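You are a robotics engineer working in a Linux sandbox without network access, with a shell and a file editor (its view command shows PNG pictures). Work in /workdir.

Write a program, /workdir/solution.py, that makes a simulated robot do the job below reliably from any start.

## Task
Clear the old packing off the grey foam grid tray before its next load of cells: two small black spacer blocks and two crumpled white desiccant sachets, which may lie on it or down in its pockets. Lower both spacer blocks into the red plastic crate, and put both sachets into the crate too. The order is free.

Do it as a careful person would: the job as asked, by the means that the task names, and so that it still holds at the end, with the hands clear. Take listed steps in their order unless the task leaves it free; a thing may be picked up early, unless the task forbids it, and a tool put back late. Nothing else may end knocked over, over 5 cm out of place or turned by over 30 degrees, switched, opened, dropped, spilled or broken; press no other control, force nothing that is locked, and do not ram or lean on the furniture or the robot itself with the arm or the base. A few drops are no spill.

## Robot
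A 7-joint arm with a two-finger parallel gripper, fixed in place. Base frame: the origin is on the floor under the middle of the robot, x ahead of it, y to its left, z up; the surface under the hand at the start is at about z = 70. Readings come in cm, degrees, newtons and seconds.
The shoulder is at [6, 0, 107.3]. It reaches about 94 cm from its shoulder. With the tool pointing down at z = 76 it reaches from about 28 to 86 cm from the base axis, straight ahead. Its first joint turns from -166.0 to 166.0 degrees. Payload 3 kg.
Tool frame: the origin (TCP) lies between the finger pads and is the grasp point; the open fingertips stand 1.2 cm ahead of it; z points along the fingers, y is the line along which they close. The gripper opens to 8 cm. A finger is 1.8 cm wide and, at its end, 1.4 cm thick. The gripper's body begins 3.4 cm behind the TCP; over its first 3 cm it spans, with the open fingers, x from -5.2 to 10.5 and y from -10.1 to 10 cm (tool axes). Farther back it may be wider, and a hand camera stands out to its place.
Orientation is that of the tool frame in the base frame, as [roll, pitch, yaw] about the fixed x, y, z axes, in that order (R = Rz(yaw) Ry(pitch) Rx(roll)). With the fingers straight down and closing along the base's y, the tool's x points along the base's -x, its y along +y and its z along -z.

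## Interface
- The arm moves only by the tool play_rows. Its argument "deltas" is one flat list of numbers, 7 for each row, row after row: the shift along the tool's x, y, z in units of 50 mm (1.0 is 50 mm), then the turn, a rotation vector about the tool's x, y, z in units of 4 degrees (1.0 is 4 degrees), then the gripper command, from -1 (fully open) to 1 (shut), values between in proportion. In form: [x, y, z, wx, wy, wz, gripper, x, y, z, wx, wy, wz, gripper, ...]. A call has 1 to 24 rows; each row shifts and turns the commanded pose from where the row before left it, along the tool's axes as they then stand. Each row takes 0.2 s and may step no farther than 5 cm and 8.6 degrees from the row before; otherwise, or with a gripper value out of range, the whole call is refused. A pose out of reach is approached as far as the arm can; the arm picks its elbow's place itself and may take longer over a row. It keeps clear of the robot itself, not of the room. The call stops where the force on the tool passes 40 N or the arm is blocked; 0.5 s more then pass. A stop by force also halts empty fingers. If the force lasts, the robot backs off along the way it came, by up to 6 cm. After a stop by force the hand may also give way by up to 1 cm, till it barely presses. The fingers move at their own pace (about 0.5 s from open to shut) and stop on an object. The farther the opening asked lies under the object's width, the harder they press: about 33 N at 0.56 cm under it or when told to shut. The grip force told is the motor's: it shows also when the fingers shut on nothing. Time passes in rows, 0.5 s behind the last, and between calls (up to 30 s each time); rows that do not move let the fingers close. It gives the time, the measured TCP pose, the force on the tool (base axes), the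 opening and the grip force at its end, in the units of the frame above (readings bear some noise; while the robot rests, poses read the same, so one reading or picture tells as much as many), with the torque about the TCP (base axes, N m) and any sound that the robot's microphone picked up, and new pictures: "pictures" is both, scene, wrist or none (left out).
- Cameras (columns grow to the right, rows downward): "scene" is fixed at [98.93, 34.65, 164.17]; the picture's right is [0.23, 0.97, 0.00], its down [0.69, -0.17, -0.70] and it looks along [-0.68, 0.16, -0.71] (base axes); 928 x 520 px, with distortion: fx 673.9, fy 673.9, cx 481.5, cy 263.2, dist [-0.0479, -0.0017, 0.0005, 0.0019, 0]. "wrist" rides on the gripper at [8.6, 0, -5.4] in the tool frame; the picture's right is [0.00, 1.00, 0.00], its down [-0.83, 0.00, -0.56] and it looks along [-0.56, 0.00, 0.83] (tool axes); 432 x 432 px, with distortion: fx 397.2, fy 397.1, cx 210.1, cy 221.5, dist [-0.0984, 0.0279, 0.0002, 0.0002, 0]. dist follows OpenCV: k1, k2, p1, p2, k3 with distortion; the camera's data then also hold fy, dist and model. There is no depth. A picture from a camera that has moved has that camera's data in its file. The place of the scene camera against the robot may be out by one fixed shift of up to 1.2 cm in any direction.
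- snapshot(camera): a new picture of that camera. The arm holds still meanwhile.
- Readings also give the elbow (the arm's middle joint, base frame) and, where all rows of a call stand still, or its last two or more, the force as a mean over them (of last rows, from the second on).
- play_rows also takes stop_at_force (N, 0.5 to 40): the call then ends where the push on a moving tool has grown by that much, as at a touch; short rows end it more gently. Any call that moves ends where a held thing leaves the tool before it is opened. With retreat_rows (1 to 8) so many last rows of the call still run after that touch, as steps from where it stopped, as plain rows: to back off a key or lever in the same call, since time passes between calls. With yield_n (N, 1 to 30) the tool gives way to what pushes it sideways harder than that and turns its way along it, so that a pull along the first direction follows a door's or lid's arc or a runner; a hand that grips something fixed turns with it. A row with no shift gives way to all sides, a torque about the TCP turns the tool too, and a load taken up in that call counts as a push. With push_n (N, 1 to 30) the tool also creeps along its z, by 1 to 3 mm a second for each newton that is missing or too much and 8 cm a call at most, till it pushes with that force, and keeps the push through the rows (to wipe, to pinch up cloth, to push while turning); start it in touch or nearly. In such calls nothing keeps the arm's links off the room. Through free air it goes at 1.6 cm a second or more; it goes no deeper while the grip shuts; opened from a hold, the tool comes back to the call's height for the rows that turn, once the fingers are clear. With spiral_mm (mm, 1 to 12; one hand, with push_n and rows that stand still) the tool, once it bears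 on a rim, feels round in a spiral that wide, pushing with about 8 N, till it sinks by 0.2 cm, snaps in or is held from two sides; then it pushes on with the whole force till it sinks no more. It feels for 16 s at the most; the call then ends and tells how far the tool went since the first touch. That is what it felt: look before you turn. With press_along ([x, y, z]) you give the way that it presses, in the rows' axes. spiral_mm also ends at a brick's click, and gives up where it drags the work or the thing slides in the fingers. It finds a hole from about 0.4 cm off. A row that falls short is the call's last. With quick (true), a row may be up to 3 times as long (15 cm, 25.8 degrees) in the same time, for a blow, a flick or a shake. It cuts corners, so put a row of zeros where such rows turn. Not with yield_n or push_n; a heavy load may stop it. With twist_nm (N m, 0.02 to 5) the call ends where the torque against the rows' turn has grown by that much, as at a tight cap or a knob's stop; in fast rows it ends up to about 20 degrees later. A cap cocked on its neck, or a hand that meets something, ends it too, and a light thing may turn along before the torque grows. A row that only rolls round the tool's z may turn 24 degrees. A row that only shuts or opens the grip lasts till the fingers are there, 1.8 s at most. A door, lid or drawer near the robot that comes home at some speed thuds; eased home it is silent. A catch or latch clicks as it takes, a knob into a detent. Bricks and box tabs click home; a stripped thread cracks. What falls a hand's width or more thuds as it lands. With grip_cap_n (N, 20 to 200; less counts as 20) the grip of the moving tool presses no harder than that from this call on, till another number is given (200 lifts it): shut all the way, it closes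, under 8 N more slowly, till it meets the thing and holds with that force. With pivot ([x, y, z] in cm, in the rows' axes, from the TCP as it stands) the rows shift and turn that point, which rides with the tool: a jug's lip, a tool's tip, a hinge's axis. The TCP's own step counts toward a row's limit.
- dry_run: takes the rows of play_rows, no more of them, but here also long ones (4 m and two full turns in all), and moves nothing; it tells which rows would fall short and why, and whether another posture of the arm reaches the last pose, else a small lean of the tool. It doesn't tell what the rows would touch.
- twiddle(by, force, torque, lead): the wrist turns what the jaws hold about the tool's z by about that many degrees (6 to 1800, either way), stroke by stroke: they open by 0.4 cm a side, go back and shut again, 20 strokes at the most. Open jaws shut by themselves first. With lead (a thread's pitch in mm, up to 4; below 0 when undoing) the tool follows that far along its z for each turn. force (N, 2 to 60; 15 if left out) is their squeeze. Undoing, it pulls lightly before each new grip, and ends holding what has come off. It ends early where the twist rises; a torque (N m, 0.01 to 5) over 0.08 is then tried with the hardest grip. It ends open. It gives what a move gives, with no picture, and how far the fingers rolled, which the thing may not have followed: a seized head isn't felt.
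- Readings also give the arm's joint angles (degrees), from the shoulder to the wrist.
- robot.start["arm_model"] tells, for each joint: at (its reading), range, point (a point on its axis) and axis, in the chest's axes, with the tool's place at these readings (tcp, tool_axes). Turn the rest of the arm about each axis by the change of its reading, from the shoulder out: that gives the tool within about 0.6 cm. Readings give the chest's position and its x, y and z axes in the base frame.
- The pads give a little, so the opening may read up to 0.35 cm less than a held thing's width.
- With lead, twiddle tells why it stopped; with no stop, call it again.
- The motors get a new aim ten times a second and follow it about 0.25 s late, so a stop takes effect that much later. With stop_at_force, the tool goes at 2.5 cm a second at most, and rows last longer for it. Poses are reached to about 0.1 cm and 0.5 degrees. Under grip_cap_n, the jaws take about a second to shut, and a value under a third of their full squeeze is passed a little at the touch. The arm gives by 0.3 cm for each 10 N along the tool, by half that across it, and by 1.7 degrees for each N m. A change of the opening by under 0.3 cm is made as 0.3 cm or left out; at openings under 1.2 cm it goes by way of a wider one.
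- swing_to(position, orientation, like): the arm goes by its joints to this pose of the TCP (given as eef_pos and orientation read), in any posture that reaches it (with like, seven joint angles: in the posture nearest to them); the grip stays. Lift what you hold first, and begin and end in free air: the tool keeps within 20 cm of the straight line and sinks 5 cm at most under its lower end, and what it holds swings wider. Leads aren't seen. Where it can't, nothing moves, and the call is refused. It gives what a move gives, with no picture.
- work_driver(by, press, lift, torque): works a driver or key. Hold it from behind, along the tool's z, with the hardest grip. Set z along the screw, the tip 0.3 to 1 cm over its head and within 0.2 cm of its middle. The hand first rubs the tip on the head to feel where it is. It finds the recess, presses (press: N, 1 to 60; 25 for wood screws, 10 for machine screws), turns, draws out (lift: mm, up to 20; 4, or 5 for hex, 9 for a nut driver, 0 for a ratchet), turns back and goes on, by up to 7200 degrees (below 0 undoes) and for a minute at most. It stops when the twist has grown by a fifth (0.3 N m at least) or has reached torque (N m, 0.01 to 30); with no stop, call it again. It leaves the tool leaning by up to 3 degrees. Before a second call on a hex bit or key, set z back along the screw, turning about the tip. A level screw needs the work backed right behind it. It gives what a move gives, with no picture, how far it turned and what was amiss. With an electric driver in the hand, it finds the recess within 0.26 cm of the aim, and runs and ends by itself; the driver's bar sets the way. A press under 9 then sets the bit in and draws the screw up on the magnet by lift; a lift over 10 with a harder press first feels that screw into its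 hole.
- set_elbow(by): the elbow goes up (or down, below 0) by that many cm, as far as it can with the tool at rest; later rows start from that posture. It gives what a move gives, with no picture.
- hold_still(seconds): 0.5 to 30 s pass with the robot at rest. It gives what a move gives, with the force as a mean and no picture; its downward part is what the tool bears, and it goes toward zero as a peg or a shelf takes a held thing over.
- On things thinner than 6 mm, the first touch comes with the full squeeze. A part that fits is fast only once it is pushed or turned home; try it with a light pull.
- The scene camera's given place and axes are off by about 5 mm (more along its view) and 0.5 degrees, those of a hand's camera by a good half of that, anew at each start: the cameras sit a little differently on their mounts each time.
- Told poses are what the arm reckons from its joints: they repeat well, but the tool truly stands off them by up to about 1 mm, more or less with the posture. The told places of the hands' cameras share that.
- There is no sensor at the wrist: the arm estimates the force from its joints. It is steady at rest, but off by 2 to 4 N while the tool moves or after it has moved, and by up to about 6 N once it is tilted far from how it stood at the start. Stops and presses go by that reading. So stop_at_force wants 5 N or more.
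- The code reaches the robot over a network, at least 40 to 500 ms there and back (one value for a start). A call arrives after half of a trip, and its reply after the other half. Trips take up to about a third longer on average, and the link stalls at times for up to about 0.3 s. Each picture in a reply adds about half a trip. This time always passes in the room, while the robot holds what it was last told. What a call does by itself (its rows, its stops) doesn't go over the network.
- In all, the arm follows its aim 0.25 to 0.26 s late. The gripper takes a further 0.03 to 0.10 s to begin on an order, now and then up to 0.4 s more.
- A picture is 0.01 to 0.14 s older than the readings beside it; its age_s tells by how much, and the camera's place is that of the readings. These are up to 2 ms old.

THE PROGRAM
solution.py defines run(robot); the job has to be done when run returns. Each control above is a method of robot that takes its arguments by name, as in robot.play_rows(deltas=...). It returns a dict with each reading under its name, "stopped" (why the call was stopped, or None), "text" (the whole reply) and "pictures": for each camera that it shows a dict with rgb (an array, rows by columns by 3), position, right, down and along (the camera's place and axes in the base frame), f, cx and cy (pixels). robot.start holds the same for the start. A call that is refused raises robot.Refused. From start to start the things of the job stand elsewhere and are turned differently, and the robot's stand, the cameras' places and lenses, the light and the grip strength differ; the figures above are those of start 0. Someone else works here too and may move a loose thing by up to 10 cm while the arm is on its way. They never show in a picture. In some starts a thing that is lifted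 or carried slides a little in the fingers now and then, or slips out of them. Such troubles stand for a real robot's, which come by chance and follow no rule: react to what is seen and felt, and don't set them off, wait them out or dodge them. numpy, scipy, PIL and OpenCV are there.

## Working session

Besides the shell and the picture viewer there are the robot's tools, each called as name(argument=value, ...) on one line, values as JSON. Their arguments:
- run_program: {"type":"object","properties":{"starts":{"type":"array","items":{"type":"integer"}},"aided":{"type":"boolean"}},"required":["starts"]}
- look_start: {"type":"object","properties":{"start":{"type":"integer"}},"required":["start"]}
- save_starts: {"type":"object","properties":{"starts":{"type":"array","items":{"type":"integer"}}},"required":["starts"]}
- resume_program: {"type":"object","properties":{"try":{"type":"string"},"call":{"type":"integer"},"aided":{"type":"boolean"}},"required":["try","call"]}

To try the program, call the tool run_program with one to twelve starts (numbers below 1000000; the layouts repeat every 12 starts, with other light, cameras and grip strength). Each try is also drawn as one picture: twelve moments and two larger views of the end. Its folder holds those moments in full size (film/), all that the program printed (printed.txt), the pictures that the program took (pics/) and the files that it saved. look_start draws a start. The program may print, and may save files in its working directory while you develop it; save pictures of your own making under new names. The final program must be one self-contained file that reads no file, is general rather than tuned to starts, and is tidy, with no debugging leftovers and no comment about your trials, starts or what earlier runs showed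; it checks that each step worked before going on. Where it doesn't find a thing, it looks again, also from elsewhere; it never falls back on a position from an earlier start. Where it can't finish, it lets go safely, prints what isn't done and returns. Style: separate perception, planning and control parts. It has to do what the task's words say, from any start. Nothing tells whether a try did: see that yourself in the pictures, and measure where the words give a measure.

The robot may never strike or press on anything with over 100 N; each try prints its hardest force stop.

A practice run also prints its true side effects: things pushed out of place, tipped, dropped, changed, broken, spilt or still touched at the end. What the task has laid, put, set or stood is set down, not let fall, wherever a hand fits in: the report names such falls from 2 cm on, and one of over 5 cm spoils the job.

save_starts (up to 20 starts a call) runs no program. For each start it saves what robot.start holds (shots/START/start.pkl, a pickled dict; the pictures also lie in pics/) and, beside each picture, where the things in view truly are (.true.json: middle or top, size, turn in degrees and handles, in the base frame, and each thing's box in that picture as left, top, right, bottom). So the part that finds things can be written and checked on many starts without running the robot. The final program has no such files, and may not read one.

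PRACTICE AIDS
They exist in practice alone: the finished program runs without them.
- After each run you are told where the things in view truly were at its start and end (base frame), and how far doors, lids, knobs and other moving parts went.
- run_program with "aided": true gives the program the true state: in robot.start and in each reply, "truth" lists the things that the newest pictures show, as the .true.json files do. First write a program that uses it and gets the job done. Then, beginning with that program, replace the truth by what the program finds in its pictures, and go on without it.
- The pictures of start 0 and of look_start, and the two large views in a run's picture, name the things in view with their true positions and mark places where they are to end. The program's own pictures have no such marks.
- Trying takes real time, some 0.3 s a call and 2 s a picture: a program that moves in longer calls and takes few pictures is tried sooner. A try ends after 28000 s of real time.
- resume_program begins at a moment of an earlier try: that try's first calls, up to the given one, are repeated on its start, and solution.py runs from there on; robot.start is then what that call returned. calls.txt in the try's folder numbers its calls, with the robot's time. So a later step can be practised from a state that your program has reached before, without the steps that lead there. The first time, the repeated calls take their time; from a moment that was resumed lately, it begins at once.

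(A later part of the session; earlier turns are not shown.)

```bash
cd /workdir; cat dev/parts/30_arm.py dev/parts/31_job.py
```

```text
# ========================================================================================= control

class Arm:
    """Moves the hand along paths of poses and keeps the latest readings."""

    def __init__(self, robot):
        self.robot = robot
        self.opening = FULL_OPENING
        self._read(robot.start, 0.0)

    def _read(self, reply, azimuth):
        self.pose = reading_to_pose(reply, azimuth)
        self.width = reply["grip_width"]
        self.stopped = reply["stopped"]

    def _play(self, rows, azimuth, **options):
        deltas = [float(value) for row in rows for value in row]
        self._read(self.robot.play_rows(deltas=deltas, **options), azimuth)
        return not self.stopped

    def move(self, *waypoints, step=4.0, **options):
        """Go through the waypoints; False where the motion was stopped."""
        path = subdivide([self.pose, *waypoints], step, 7.5)
        axes = tool_axes(path)
        shifts = np.einsum("nji,nj->ni", axes[:-1], np.diff(path[:, :3], axis=0))
        turns = Rotation.from_matrix(axes[:-1].transpose(0, 2, 1) @ axes[1:]).as_rotvec(degrees=True)
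        rows = np.column_stack([shifts / 5, turns / 4, np.full(len(shifts), 1 - self.opening / 4)])
        for first in range(0, len(rows), 24):
            if not self._play(rows[first:first + 24], path[first:first + 25, 3].mean(), **options):
                return False
        return True

    def travel(self, route, posture):
        """Go to a route's end by the joints, which puts the elbow up again, or else along the route."""
        if not self.move(route[0]):
            return False
        goal = route[-1]
        orientation = Rotation.from_matrix(tool_axes(goal)).as_euler("xyz", degrees=True)
        try:
            reply = self.robot.swing_to(position=goal[:3].tolist(), orientation=orientation.tolist(), like=posture.tolist())
        except self.robot.Refused:
            return self.move(*route)
        self._read(reply, goal[3])
        return not self.stopped

    def is_at(self, pose, tolerance=0.4):
        return np.linalg.norm(self.pose[:3] - pose[:3]) < tolerance and np.abs(self.pose - pose)[3:].max() < 3

    def set_opening(self, opening, ramp=1):
        """Open or close the fingers, over so many rows."""
        openings = np.r_[np.linspace(min(self.opening, FULL_OPENING), opening, ramp + 1)[1:], opening, opening]
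        self.opening = opening
        return self._play([[0, 0, 0, 0, 0, 0, 1 - width / 4] for width in openings], self.pose[3])

    def picture(self, camera="wrist"):
        return self.robot.snapshot(camera=camera)["pictures"][camera]




class Setback(Exception):
    """A step did not work; the job goes on from what the next pictures show."""


@dataclass(frozen=True, eq=False)
class Load:
    """What the hand holds: its kind, its shape in the tool's axes and the fingers' width on it."""
    kind: str
    shape: np.ndarray
    width: float


class Job:
    """Finds the packing, brings it to the crate piece by piece and checks every step."""

    MOST_STEPS = 60
    MOST_TRIES = 7
    MOST_CHANCE_SLIPS = 3

    def __init__(self, robot):
        self.start = robot.start
        self.arm = Arm(robot)
        self.site = Site()
        self.kinematics = Kinematics(robot.start)
        self.planner = Planner(self.site, self.kinematics, self.arm)
        self.mount_error = np.zeros(6)
        self.scene_crate = None
        self.load = None
        self.grasp_opening = FULL_OPENING
        self.done = dict.fromkeys(WANTED, 0)
        self.tries = []
        self.slips = 0
        self.refused_places = []
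        self.search_centre = self.kinematics.shoulder

    # ---- moving and looking

    def go(self, *waypoints, **options):
        if not self.arm.move(*waypoints, **options):
            raise Setback(f"a move was stopped: {self.arm.stopped}")

    def go_above(self, plan):
        if not self.arm.travel(plan.route, plan.posture):
            raise Setback(f"a move was stopped: {self.arm.stopped}")

    def wrist_view(self):
        return View.of(self.arm.picture()).remounted(self.mount_error)

    def aim(self, target, range_, **wishes):
        plan = self.planner.view(target, range_, **wishes) or self.planner.view(target, range_ + 10, **wishes)
        if plan is not None:
            self.go_above(plan)
            if not self.arm.is_at(plan.goal):
                self.go(plan.goal)
        return plan is not None

    def scan(self, target, range_, **wishes):
        """The cloud from two pictures of a target, or None where the camera cannot get there."""
        base = 1.5 + range_ / 10
        if not self.aim(target, range_, base=base, **wishes):
            return None
        left = self.wrist_view()
        self.go(self.arm.pose + np.r_[base * tool_axes(self.arm.pose)[:, 1], 0, 0, 0])
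        right = self.wrist_view()
        return stereo(left, right) if distance(left.position, right.position) > base / 2 else None

    def examine(self, target, range_, radius, **wishes):
        cloud = self.scan(target, range_, **wishes)
        if cloud is not None:
            self.site.take_in(cloud, target, radius)
        return cloud is not None

    # ---- getting to know the place

    def get_bearings(self):
        """Find the tray and the crate, and learn how the hand camera sits on its mount."""
        site, level, axis = self.site, TABLE_HEIGHT + TRAY_THICKNESS, self.kinematics.shoulder[:2]
        scene = View.of(self.start["pictures"]["scene"])
        site.crate = fit_crate([scene], level, in_hand=False)
        toward = (self.arm.pose[:2] if site.crate is None else site.crate.centre) - axis
        for turn in (0, -25, 25, -50, 50, -75, 75):
            target = at_height(axis + np.clip(np.linalg.norm(toward) - 30, 40, 60) * heading(bearing(toward) + turn), level)
            cloud = self.scan(target, 44.0, azimuth=bearing(toward) + turn)
            if cloud is not None:
                scene = View.of(self.arm.picture("scene")) if site.crate is None else scene
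                site.crate = site.crate or fit_crate([scene], level, in_hand=False) or fit_crate(cloud.views, level)
                site.tray = find_tray(cloud) if site.crate else None
                if site.tray is not None:
                    break
        else:
            raise Setback("the tray and the crate were not found")
        site.take_in(cloud, target, 20.0)
        self.calibrate_camera(cloud, target)
        views = [view.remounted(self.mount_error) for view in cloud.views]
        self.measure_crate(views)
        self.scene_crate = fit_crate([scene], site.tray.top, site.crate, in_hand=False)
        site.take_in(stereo(*views), target, 20.0)

    def calibrate_camera(self, cloud, target):
        tray, views = self.site.tray, []
        for turn, slant, range_ in ((0, 5, 27), (-80, 25, 28), (0, 40, 30), (80, 30, 28)):
            if self.aim(target, range_, azimuth=bearing(target - self.kinematics.shoulder) + turn, slant=slant):
                views.append(self.wrist_view())
        found = calibrate(views + list(cloud.views), tray, target)
        if found is not None:
            self.mount_error, self.site.tray, self.site.rims = found[0], replace(tray, top=found[1]), np.zeros((0, 3))
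            self.site.refine_tray([view.remounted(self.mount_error) for view in views + list(cloud.views)], target)

    def measure_crate(self, views=()):
        """Fit the crate to pictures of its two nearest corners."""
        crate, views = self.site.crate, list(views)
        corners = crate.world(combinations((-0.3, 0.3), (-0.3, 0.3)) * CRATE_OUTER)
        for corner in corners[np.argsort(distance(corners, self.kinematics.shoulder))[:2]]:
            if self.aim(at_height(corner, crate.rim + 0.1), 36.0, slant=20.0):
                views.append(self.wrist_view())
        self.site.crate = fit_crate(views, self.site.tray.top, crate) or crate

    def crate_has_moved(self):
        view = View.of(self.arm.picture("scene"))
        outline = red_outline(view)
        if self.scene_crate is None or outline is None or len(outline) == 0:
            return False
        beyond = self.scene_crate.outside(view.on_level(outline, self.scene_crate.rim), view.position)
        if np.mean(beyond > 1.5) < 0.12:
            return False
        self.site.crate = self.scene_crate = fit_crate([view], self.site.tray.top, in_hand=False) or self.site.crate
        return True

    def search(self):
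        """Look at one more part of the tray; False when there is none left."""
        target = self.site.next_place(self.search_centre, self.kinematics.shoulder)
        if target is not None and not self.examine(target, 42.0, 21.0):
            self.site.searched |= distance(self.site.spots, target) < 10.0
        return target is not None

    def search_near(self, place):
        self.search_centre = place
        self.site.forget_search(place, 35.0)

    def look_in_crate(self, place, **wishes):
        crate = self.site.crate
        target = at_height(crate.world(np.clip(crate.local(place), [-5, -8], [5, 8])), crate.floor + 2.0)
        self.examine(target, 40.0, 24.0, slant=5.0, **wishes)

    def arrived_in_crate(self, kind, place):
        """Look whether the crate holds something of this kind that it did not hold before."""
        before = KDTree(np.vstack([np.zeros((1, 2)), *[thing.points[:, :2] for thing in self.site.stored(kind)]]))
        for target, turn in ((place, 0), (self.site.crate.centre, 90), (2 * self.site.crate.centre - place, 90)):
            self.look_in_crate(target, azimuth=self.arm.pose[3] + turn if turn else None)
            for thing in self.site.stored(kind):
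                new = thing.points[before.query(thing.points[:, :2])[0] > 1.5]
                if len(np.unique(np.round(new[:, :2]), axis=0)) > 15:
                    return True
        return False

    # ---- picking up

    def tries_on(self, thing):
        return [pose for centre, pose in self.tries if distance(centre, thing.centre) < 1.2]

    def choose(self):
        """The next thing to fetch: blocks first, and whatever gave trouble last."""
        waiting = [thing for thing in self.site.loose()
                   if thing.kind in self.missing() and len(self.tries_on(thing)) < self.MOST_TRIES]
        return min(waiting, default=None, key=lambda thing: (
            len(self.tries_on(thing)) // 2, thing.kind != "block", distance(thing.centre, self.arm.pose)))

    def inspect(self, thing):
        """The thing as a close look shows it now."""
        wish = self.site.tray.yaw + 90 * (thing.kind == "sachet" or len(self.tries_on(thing)) % 4 in (1, 2))
        wish = self.arm.pose[3] + wrap(wish - self.arm.pose[3], 180)
        if not self.examine(at_height(thing.centre, thing.top - 2.0), 26.0, 11.0, azimuth=wish, slant=12.0):
            self.tries.append((thing.centre, None))
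            raise Setback(f"no close look at a {thing.kind}")
        near = [other for other in self.site.loose() if other.kind == thing.kind and distance(other.centre, thing.centre) < 11.0]
        if not near:
            self.tries.append((thing.centre, None))
            self.search_near(thing.centre)
            raise Setback(f"a {thing.kind} is not where it was seen")
        return min(near, key=lambda other: distance(other.centre, thing.centre))

    def pick_up(self, thing):
        thing = self.inspect(thing)
        tried = [pose for pose in self.tries_on(thing) if pose is not None]
        plan = self.planner.grasp(thing, tried)
        if thing.kind == "block" and (plan is None or len(tried) >= 2) and self.rake(thing):
            return
        if plan is None:
            self.tries += [(thing.centre, None)] * 2
            raise Setback(f"no room to grasp a {thing.kind}")
        self.tries.append((thing.centre, plan.goal))
        self.grasp_opening = plan.opening
        hover = max(thing.top, self.site.tray.top) + FINGER_TIP + 0.9 - plan.goal[2]
        self.go_above(plan)
        self.go(plan.goal + UP * hover, step=2.0)
        if not tried and not thing.still_shown(self.wrist_view(), self.site.tray):
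            raise Setback(f"a {thing.kind} was moved")
        if plan.opening < FULL_OPENING:
            self.arm.set_opening(plan.opening)
        block = thing.kind == "block"
        if self.arm.move(plan.goal + UP * 0.7, step=0.3 if block else 0.5, stop_at_force=7 if block else 12):
            self.arm.move(plan.goal, step=0.1 if block else 0.2, stop_at_force=7 if block else 12)
        if not self.arm.is_at(plan.goal, 0.45 if block else 1.5):
            raise Setback(f"the fingers did not get round a {thing.kind}")
        if not self.arm.set_opening(0.0, ramp=2 if block else 10):
            self.arm.set_opening(0.0)
        if not (np.abs(np.array(thing.size[:2]) - self.arm.width).min() < 0.5 if block else self.arm.width > 1.0):
            raise Setback(f"the fingers shut to {self.arm.width} cm on a {thing.kind}")
        self.load = Load(thing.kind, carried_shape(thing, self.arm.pose), self.arm.width)
        self.site.things.remove(thing)
        self.refused_places = []

    def rake(self, block):
        """Draw a block away from its pocket's end, where no finger fits behind it."""
        plan, stroke = self.planner.rake(block)
        if plan is None:
            return False
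        self.tries.append((block.centre, None))
        self.go_above(plan)
        self.arm.set_opening(0.0)
        self.go(plan.goal + UP * (self.site.tray.top - block.top + 1.0), step=2.0)
        self.go(plan.goal + UP * 0.6, step=0.4, stop_at_force=7)
        self.arm.move(plan.goal - UP * 0.8, step=0.08, stop_at_force=5)
        self.arm.move(self.arm.pose - UP * 0.22, step=0.05)
        self.arm.move(self.arm.pose + stroke, step=0.5, stop_at_force=18)
        self.withdraw()
        return True

    # ---- setting down

    def carry(self, *waypoints, **options):
        """Move with the load; False where the motion was stopped with the load still held."""
        arrived = self.arm.move(*waypoints, **options)
        if not arrived and "left the tool" in self.arm.stopped:
            self.arm.set_opening(0.0)
        if self.arm.width < (self.load.width - 0.7 if self.load.kind == "block" else 0.4):
            kind, place, self.load = self.load.kind, self.arm.pose[:2], None
            self.slips += 1
            if self.slips <= self.MOST_CHANCE_SLIPS:
                self.tries.pop()
            self.withdraw()
            self.account_for(kind, place, self.site.crate.covers(place, 8.0))
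            raise Setback(f"a {kind} slipped out of the fingers")
        return arrived

    def account_for(self, kind, place, maybe_in_crate):
        if maybe_in_crate and self.arrived_in_crate(kind, place):
            self.done[kind] += 1
        else:
            self.search_near(place)

    def set_down(self):
        kind, crate = self.load.kind, self.site.crate
        reserved = self.planner.room_for_block() if kind == "sachet" and "block" in self.missing() else []
        plan = self.planner.set_down(kind, self.load.shape, self.refused_places + reserved)
        if plan is None:
            self.put_back()
            raise Setback(f"no place in the crate can be reached with a {kind}")
        if not (self.carry(plan.route[0]) and self.carry(*plan.route[1:])):
            raise Setback(f"a carry was stopped: {self.arm.stopped}")
        if self.crate_has_moved():
            self.measure_crate()
            self.look_in_crate(self.site.crate.centre)
            raise Setback("the crate was moved")
        bottom = plan.goal - UP * min(OVERTRAVEL[kind], plan.goal[2] - crate.floor - FINGER_TIP - 0.2)
        early = 1.6 if kind == "block" else 3.5
        if self.carry(plan.goal + UP * early, step=1.5):
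            self.carry(bottom, step=0.2 if kind == "block" else 0.3, stop_at_force=6)
        if self.arm.pose[2] > plan.goal[2] + early + 0.2:
            self.refused_places.append((plan.goal, 6.0))
            raise Setback(f"a {kind} was held up above the crate's floor")
        self.let_go()
        if kind == "block":
            self.done[kind] += 1
            if not self.arrived_in_crate(kind, plan.goal[:2]):
                self.site.things.append(Block(plan.goal[:2], plan.goal[3], BLOCK, plan.goal[2] - BLOCK[2] + 0.4))
        else:
            self.account_for(kind, plan.goal[:2], True)

    def put_back(self):
        """Stand the load on whatever is under it and let go."""
        floor = self.site.tray.top - POCKET_DEPTH + FINGER_TIP
        self.arm.move(self.arm.pose + UP * (floor - self.arm.pose[2]), step=0.3, stop_at_force=6)
        self.let_go()

    def let_go(self):
        self.arm.set_opening(FULL_OPENING, ramp=4)
        self.load = None
        self.withdraw()

    def withdraw(self):
        """Rise straight up until the hand is free, with open fingers unless they hold a load."""
        if self.load is None and self.arm.opening < self.grasp_opening and self.arm.width > 0.4:
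            self.arm.set_opening(self.grasp_opening, ramp=3)
        shape = hand_shape(FULL_OPENING, self.load and self.load.shape)
        free = Obstacles(self.site, self.site.things, 2.0).lowest(self.arm.pose[None], shape)[0] + 2.0
        if self.site.crate is not None and self.site.crate.covers(self.arm.pose):
            free = max(free, self.site.crate.rim + 3.0)
        if free > self.arm.pose[2]:
            self.arm.move(self.arm.pose + UP * (free - self.arm.pose[2]), step=2.5)
        if self.load is None and self.arm.opening < FULL_OPENING:
            self.arm.set_opening(FULL_OPENING)

    # ---- the whole job

    def missing(self):
        return {kind: count - self.done[kind] for kind, count in WANTED.items() if self.done[kind] < count}

    def step(self):
        """Do the next thing that is needed; False when there is nothing left to do."""
        if self.site.tray is None:
            self.get_bearings()
        elif self.load is not None:
            self.set_down()
        else:
            loose = [thing.kind for thing in self.site.loose()]
            if any(loose.count(kind) < count for kind, count in self.missing().items()) and self.search():
                return True
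            thing = self.choose()
            if thing is None:
                return False
            self.pick_up(thing)
        return True

    def clear_tray(self, refused):
        for _ in range(self.MOST_STEPS):
            try:
                if not self.step():
                    break
            except (Setback, refused) as setback:
                print(f"Setback: {setback}")
                self.withdraw()
        if self.load is not None:
            self.put_back()
        for kind, count in self.missing().items():
            print(f"Not done: {count} {kind}(s) not seen in the crate.")
        if not self.missing():
            print("Done: both spacer blocks and both sachets are in the crate.")


def run(robot):
    Job(robot).clear_tray(robot.Refused)
```

```bash
cd /workdir; cat dev/parts/10_view.py dev/parts/11_tray.py dev/parts/12_crate.py
```

```text
# ====================================================================================== perception

@dataclass(eq=False)
class View:
    """A picture and the camera that took it; the columns of axes are right, down and along."""
    rgb: np.ndarray
    position: np.ndarray
    axes: np.ndarray
    lens: tuple

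    @classmethod
    def of(cls, picture):
        axes = np.column_stack([picture[name] for name in ("right", "down", "along")])
        lens = (picture["f"], picture.get("fy", picture["f"]), picture["cx"], picture["cy"],
                *picture.get("dist", np.zeros(5)))
        return cls(np.asarray(picture["rgb"]), np.asarray(picture["position"], float), axes, lens)

    def remounted(self, error):
        """The view with a mounting error put right: a shift and a rotation vector in camera axes."""
        turn = Rotation.from_rotvec(error[3:], degrees=True).as_matrix()
        return replace(self, position=self.position + self.axes @ error[:3], axes=self.axes @ turn)

    def project(self, points):
        fx, fy, cx, cy, k1, k2, p1, p2, k3 = self.lens
        local = (points - self.position) @ self.axes
        x, y = np.moveaxis(np.clip(local[..., :2] / np.maximum(local[..., 2:], 1e-3), -1.2, 1.2), -1, 0)
        r2 = x * x + y * y
        radial = 1 + r2 * (k1 + r2 * (k2 + r2 * k3))
        return np.stack([fx * (x * radial + 2 * p1 * x * y + p2 * (r2 + 2 * x * x)) + cx,
                         fy * (y * radial + 2 * p2 * x * y + p1 * (r2 + 2 * y * y)) + cy], axis=-1)

    def on_level(self, pixels, z):
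        """Where the rays through these pixels meet a level."""
        fx, fy, cx, cy, *distortion = self.lens
        matrix = np.array([[fx, 0, cx], [0, fy, cy], [0, 0, 1.0]])
        flat = cv2.undistortPoints(np.asarray(pixels, float).reshape(-1, 1, 2), matrix, np.array(distortion))
        rays = at_height(flat[:, 0], 1.0) @ self.axes.T
        return self.position + rays * ((z - self.position[2]) / rays[:, 2])[:, None]

    def sample(self, points, image=None):
        """The picture's values at a two-dimensional array of points."""
        pixels = self.project(points).astype(np.float32)
        image = self.rgb if image is None else image
        return cv2.remap(image, pixels, None, cv2.INTER_LINEAR, borderMode=cv2.BORDER_REPLICATE)

    def shows(self, points, border=3):
        """Which points fall inside the picture and clear of the open fingers."""
        column, row = np.moveaxis(self.project(points), -1, 0)
        height, width = self.rgb.shape[:2]
        inside = (column > border) & (column < width - border) & (row > border) & (row < height - border)
        local = (points - self.position) @ self.axes
        fingers = (np.abs(local[..., 0]) > 0.30 * local[..., 2]) & (local[..., 1] > 0.235 * local[..., 2])
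        return inside & ~fingers

    def grey(self, blur=0.6):
        return cv2.GaussianBlur(self.rgb.astype(np.float32).mean(axis=2), (0, 0), blur)

    def brightness(self):
        """The level of the picture's well lit parts."""
        return float(np.percentile(self.rgb[::4, ::4].mean(axis=2), 85))


@dataclass(eq=False)
class Cloud:
    """Points measured by stereo, laid out as the picture of a rectified view, and the two views taken."""
    points: np.ndarray
    valid: np.ndarray
    rectified: View
    views: tuple

    @property
    def colours(self):
        return self.rectified.rgb

    def rise(self, points):
        """How far above these points the surface measured along their rays lies; zero where none was."""
        pixels = np.round(self.rectified.project(points)).astype(int)
        inside = np.clip(pixels, 0, np.array(self.valid.shape[::-1]) - 1)
        column, row = inside.T
        measured = self.valid[row, column] & np.all(pixels == inside, axis=1)
        return measured * (self.points[row, column, 2] - points[:, 2])


def likeness(first, second, window=(7, 7)):
    """The correlation of two pictures around each pixel, kept low where they are plain."""
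    def covariance(a, b):
        return cv2.blur(a * b, window) - cv2.blur(a, window) * cv2.blur(b, window)

    first, second = first.astype(float), second.astype(float)
    return covariance(first, second) / np.sqrt((covariance(first, first) + 1) * (covariance(second, second) + 1))


def stereo(left, right, nearest=13.0):
    """The cloud from two views a small step apart along the picture's rows."""
    base = right.position - left.position
    across = base / np.linalg.norm(base)
    down = np.cross(left.axes[:, 2], across)
    down /= np.linalg.norm(down)
    focal, (height, width) = left.lens[0], left.rgb.shape[:2]
    reach = focal * np.linalg.norm(base)
    span = 16 * int(np.ceil(reach / nearest / 16))
    column, row = np.meshgrid(np.arange(-span, width) - width / 2, np.arange(height) - height / 2)
    rays = (column[..., None] * across + row[..., None] * down) / focal + np.cross(across, down)
    first, second = (view.sample(view.position + rays, cv2.GaussianBlur(view.rgb, (0, 0), 0.6)) for view in (left, right))
    matcher = cv2.StereoSGBM_create(0, span, 5, P1=300, P2=2400, disp12MaxDiff=1, preFilterCap=31,
                                    uniquenessRatio=8, speckleWindowSize=120, speckleRange=1,
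                                    mode=cv2.STEREO_SGBM_MODE_HH)
    gain = 1.0
    for _ in range(2):
        disparity = matcher.compute(first, cv2.convertScaleAbs(second, alpha=gain))[:, span:] / 16.0
        points = left.position + rays[:, span:] * (reach / np.maximum(disparity, 1.0))[..., None]
        greys = [view.sample(points, view.grey()) + 1 for view in (left, right)]
        valid = (disparity > 1) & (points[..., 2] > TABLE_HEIGHT - 10) & left.shows(points) & right.shows(points)
        valid &= likeness(*greys) > 0.35
        if valid.any():
            gain = float(np.median((greys[0] / greys[1])[valid]))
    rectified = View(first[:, span:].astype(np.float32), left.position, np.column_stack([across, down, np.cross(across, down)]),
                     (focal, focal, width / 2, height / 2, *np.zeros(5)))
    return Cloud(points, valid, rectified, (left, right))


@dataclass(frozen=True, eq=False)
class Tray(Frame):
    """The grid of pockets, centred on one of them, and the height of the foam's top."""
    top: float

    def pocket_index(self, points):
        return np.round(self.local(points) / POCKET_PITCH)

    def pocket_offset(self, points):
        return wrap(self.local(points), POCKET_PITCH)

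    def in_pocket(self, points, margin=0.0):
        return np.all(np.abs(self.pocket_offset(points)) < POCKET / 2 - margin, axis=-1)

    def height(self, points, margin=0.0):
        return self.top - POCKET_DEPTH * self.in_pocket(points, margin)


def find_tray(cloud):
    """The tray from the two levels and the period of its pockets, or None."""
    points = cloud.points[cloud.valid & ~is_red(cloud.colours)][::7]
    levels = TABLE_HEIGHT + TRAY_THICKNESS + np.arange(-5.0, 5.0, 0.1)
    counts = [np.sum(np.abs(points[:, 2] - level) < 0.4) for level in levels]
    top = points[np.abs(points[:, 2] - levels[np.argmax(counts)]) < 0.8]
    if len(top) < 500:
        return None
    level = float(np.median(top[:, 2]))
    floor = points[np.abs(points[:, 2] - level + POCKET_DEPTH) < 0.8]
    if len(floor) < 200:
        return None

    def candidate(yaw):
        frame = Frame(floor[:, :2].mean(axis=0), yaw)
        waves = [np.exp(2j * np.pi * frame.local(part) / POCKET_PITCH).mean(axis=0) for part in (floor, top)]
        return Tray(frame.world(np.angle(waves[0] - waves[1]) / (2 * np.pi) * POCKET_PITCH), yaw, level)

    def agreement(tray):
        return tray.in_pocket(floor).mean() - tray.in_pocket(top).mean()

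    tray = max((candidate(yaw) for yaw in np.arange(-90.0, 90.0, 1.5)), key=agreement)
    tray = max((Tray(tray.world(step[:2]), tray.yaw + step[2], level)
                for step in combinations(np.arange(-1.5, 1.6, 0.3), np.arange(-2, 2.1, 0.4), (-1.5, 0, 1.5))),
               key=agreement)
    return tray if agreement(tray) > 0.6 else None


def find_rims(tray, views, around):
    """Points on the pockets' rims around a place, as rows of x, y and the tray's axis that crosses the rim."""
    offsets = np.arange(-1.4, 1.41, 0.05)
    home, rims = tray.pocket_index(around), []
    for view in views:
        shade = np.log(view.grey() + 8)
        for *index, axis, side, part in combinations(range(-2, 3), range(-1, 2), (0, 1), (-1, 1), (-0.22, 0.22)):
            normal = np.eye(2)[int(axis)] * side
            tangent = np.abs(normal[::-1]) * POCKET
            middle = (home + index) * POCKET_PITCH + normal * POCKET_MOUTH / 2 + tangent * part
            run = np.linspace(-0.2, 0.2, 24)[:, None, None] * tangent
            points = at_height(tray.world(middle + run + offsets[:, None] * normal), tray.top)
            if view.shows(points).all():
                slope = np.median(ndimage.gaussian_filter1d(view.sample(points, shade), 1.5, order=1), axis=0)
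                peak = 10 + np.argmax(slope[10:-10])
                if slope[peak] > 0.012:
                    rims.append([*points[:, peak, :2].mean(axis=0), axis])
    return np.reshape(rims, (-1, 3))


def fit_tray(tray, rims):
    """The tray laid more exactly on points of its pockets' rims."""
    if len(rims) < 8:
        return tray
    anchor = tray.pocket_index(rims.mean(axis=0)) * POCKET_PITCH

    def moved(step):
        return Tray(tray.world(anchor + step[:2]), tray.yaw + step[2], tray.top)

    def misfit(step):
        gaps = np.abs(moved(step).pocket_offset(rims)) - POCKET_MOUTH / 2
        return np.r_[np.where(rims[:, 2] == 0, gaps[:, 0], gaps[:, 1]), 0.05 * step]

    step = np.zeros(3)
    for scale in (0.5, 0.15):
        step = optimize.least_squares(misfit, step, loss="cauchy", f_scale=scale).x
    return moved(step)


def calibrate(views, tray, around):
    """The hand camera's mounting error and the tray's height, from the foam's speckle seen from several sides."""
    cell, half, search = 0.06, 22, 28
    ticks = np.arange(-14, 14, cell)
    plan = at_height(tray.world(tray.local(around) + np.stack(np.meshgrid(ticks, ticks), axis=-1)), tray.top)
    flats = [view.sample(plan, view.grey()) for view in views]
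    flats = [flat - cv2.GaussianBlur(flat, (0, 0), 6) for flat in flats]
    usable = [ndimage.minimum_filter(view.shows(plan) & ~tray.in_pocket(plan, -0.1), 2 * half + 1) for view in views]
    edge, matches = half + search, [[] for _ in views]
    for row, column in combinations(*[range(edge, len(ticks) - edge, 14)] * 2).astype(int):
        patch = flats[0][row - half:row + half + 1, column - half:column + half + 1]
        for k in range(1, len(views)):
            if usable[0][row, column] and usable[k][row, column]:
                window = flats[k][row - edge:row + edge + 1, column - edge:column + edge + 1]
                scores = cv2.matchTemplate(window, patch, cv2.TM_CCOEFF_NORMED)
                if scores.max() > 0.5:
                    weights = np.maximum(scores - 0.9 * scores.max(), 0)
                    shift = (np.array(ndimage.center_of_mass(weights))[::-1] - search) * cell
                    twin = at_height(tray.world(tray.local(plan[row, column]) + shift), tray.top)
                    matches[k].append([views[0].project(plan[row, column]), views[k].project(twin)])
    pairs = [(view, np.array(pixels)) for view, pixels in zip(views, matches) if len(pixels) >= 8]
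    if len(pairs) < 2:
        return None

    def misfit(unknown):
        error, top = unknown[:6], tray.top + unknown[6]
        gaps = [views[0].remounted(error).on_level(pixels[:, 0], top) - view.remounted(error).on_level(pixels[:, 1], top)
                for view, pixels in pairs]
        return np.r_[np.vstack(gaps)[:, :2].ravel(), 0.15 * unknown]

    unknown = np.zeros(7)
    for scale in (0.5, 0.05):
        unknown = optimize.least_squares(misfit, unknown, loss="soft_l1", f_scale=scale, diff_step=None).x
    if np.median(np.abs(misfit(unknown))) > 0.1:
        return None
    return unknown[:6], tray.top + unknown[6]


@dataclass(frozen=True, eq=False)
class Crate(Frame):
    """The crate, with its short side along the first axis, and the height that it stands at."""
    base: float

    @property
    def floor(self):
        return self.base + CRATE_FLOOR

    @property
    def rim(self):
        return self.base + CRATE_HEIGHT

    def covers(self, points, margin=0.0):
        return np.all(np.abs(self.local(points)) < CRATE_OUTER / 2 + margin, axis=-1)

    def holds(self, points, margin=0.0):
        return np.all(np.abs(self.local(points)) < CRATE_INNER / 2 - margin, axis=-1)

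    def outside(self, points, eye):
        """How far points on the rim's level lie outside the crate's outline as seen from the eye."""
        corners = combinations((-0.5, 0.5), (-0.5, 0.5))
        foot = self.world(corners * (CRATE_OUTER - 2.0))
        foot = eye[:2] + (foot - eye[:2]) * (eye[2] - self.rim) / (eye[2] - self.base)
        sides = ConvexHull(np.vstack([self.world(corners * CRATE_OUTER), foot])).equations
        return (points[:, :2] @ sides[:, :2].T + sides[:, 2]).max(axis=1)


def is_red(colours):
    red, green, blue = np.moveaxis(np.asarray(colours, np.float32), -1, 0)
    return (red > 1.65 * green + 4) & (red > 1.5 * blue + 4) & (green < 1.6 * blue + 6)


def red_outline(view):
    """The pixels on the convex outline of the largest red patch, or None."""
    mask = is_red(cv2.GaussianBlur(view.rgb, (0, 0), 0.8))
    labels, count = ndimage.label(ndimage.binary_opening(mask, iterations=1), np.ones((3, 3)))
    sizes = np.bincount(labels.ravel())[1:]
    if count == 0 or sizes.max() < 1500:
        return None
    contour = max(cv2.findContours(np.uint8(labels == 1 + sizes.argmax()), cv2.RETR_EXTERNAL, cv2.CHAIN_APPROX_NONE)[0], key=len)
    pixels = contour[::3, 0].astype(float)
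    sides = ConvexHull(contour[:, 0]).equations
    on_hull = (pixels @ sides[:, :2].T + sides[:, 2]).max(axis=1) > -4
    inside = np.all((pixels > 3) & (pixels < np.array(mask.shape[::-1]) - 4), axis=1)
    return pixels[on_hull & inside]


def fit_crate(views, base, guess=None, in_hand=True):
    """The crate whose outline matches the red in the views, or None."""
    seen = []
    for view in views:
        pixels = red_outline(view)
        if pixels is not None and len(pixels) > 10 and view.position[2] > base + CRATE_HEIGHT + 5:
            points = view.on_level(pixels, base + CRATE_HEIGHT)
            seen.append((points[view.shows(points)] if in_hand else points, view.position))
    if sum(len(points) for points, _ in seen) < 40:
        return None
    if guess is None:
        middle = seen[0][0][:, :2]
        starts = [np.r_[(middle.min(axis=0) + middle.max(axis=0)) / 2, yaw] for yaw in range(-90, 90, 20)]
    else:
        starts = [np.r_[guess.centre, guess.yaw]]

    def misfit(unknown, start):
        crate = Crate(unknown[:2], unknown[2], base)
        return np.concatenate([crate.outside(points, eye) for points, eye in seen] + [0.1 * (unknown - start)])

    fits = []
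    for start in starts:
        unknown = start
        for scale in (2.0, 0.3):
            fit = optimize.least_squares(misfit, unknown, args=(start,), loss="cauchy", f_scale=scale)
            unknown = fit.x
        fits.append(fit)
    best = min(fits, key=lambda fit: fit.cost)
    return Crate(best.x[:2], best.x[2], base) if np.mean(np.abs(best.fun) < 1.0) > 0.5 else None
```

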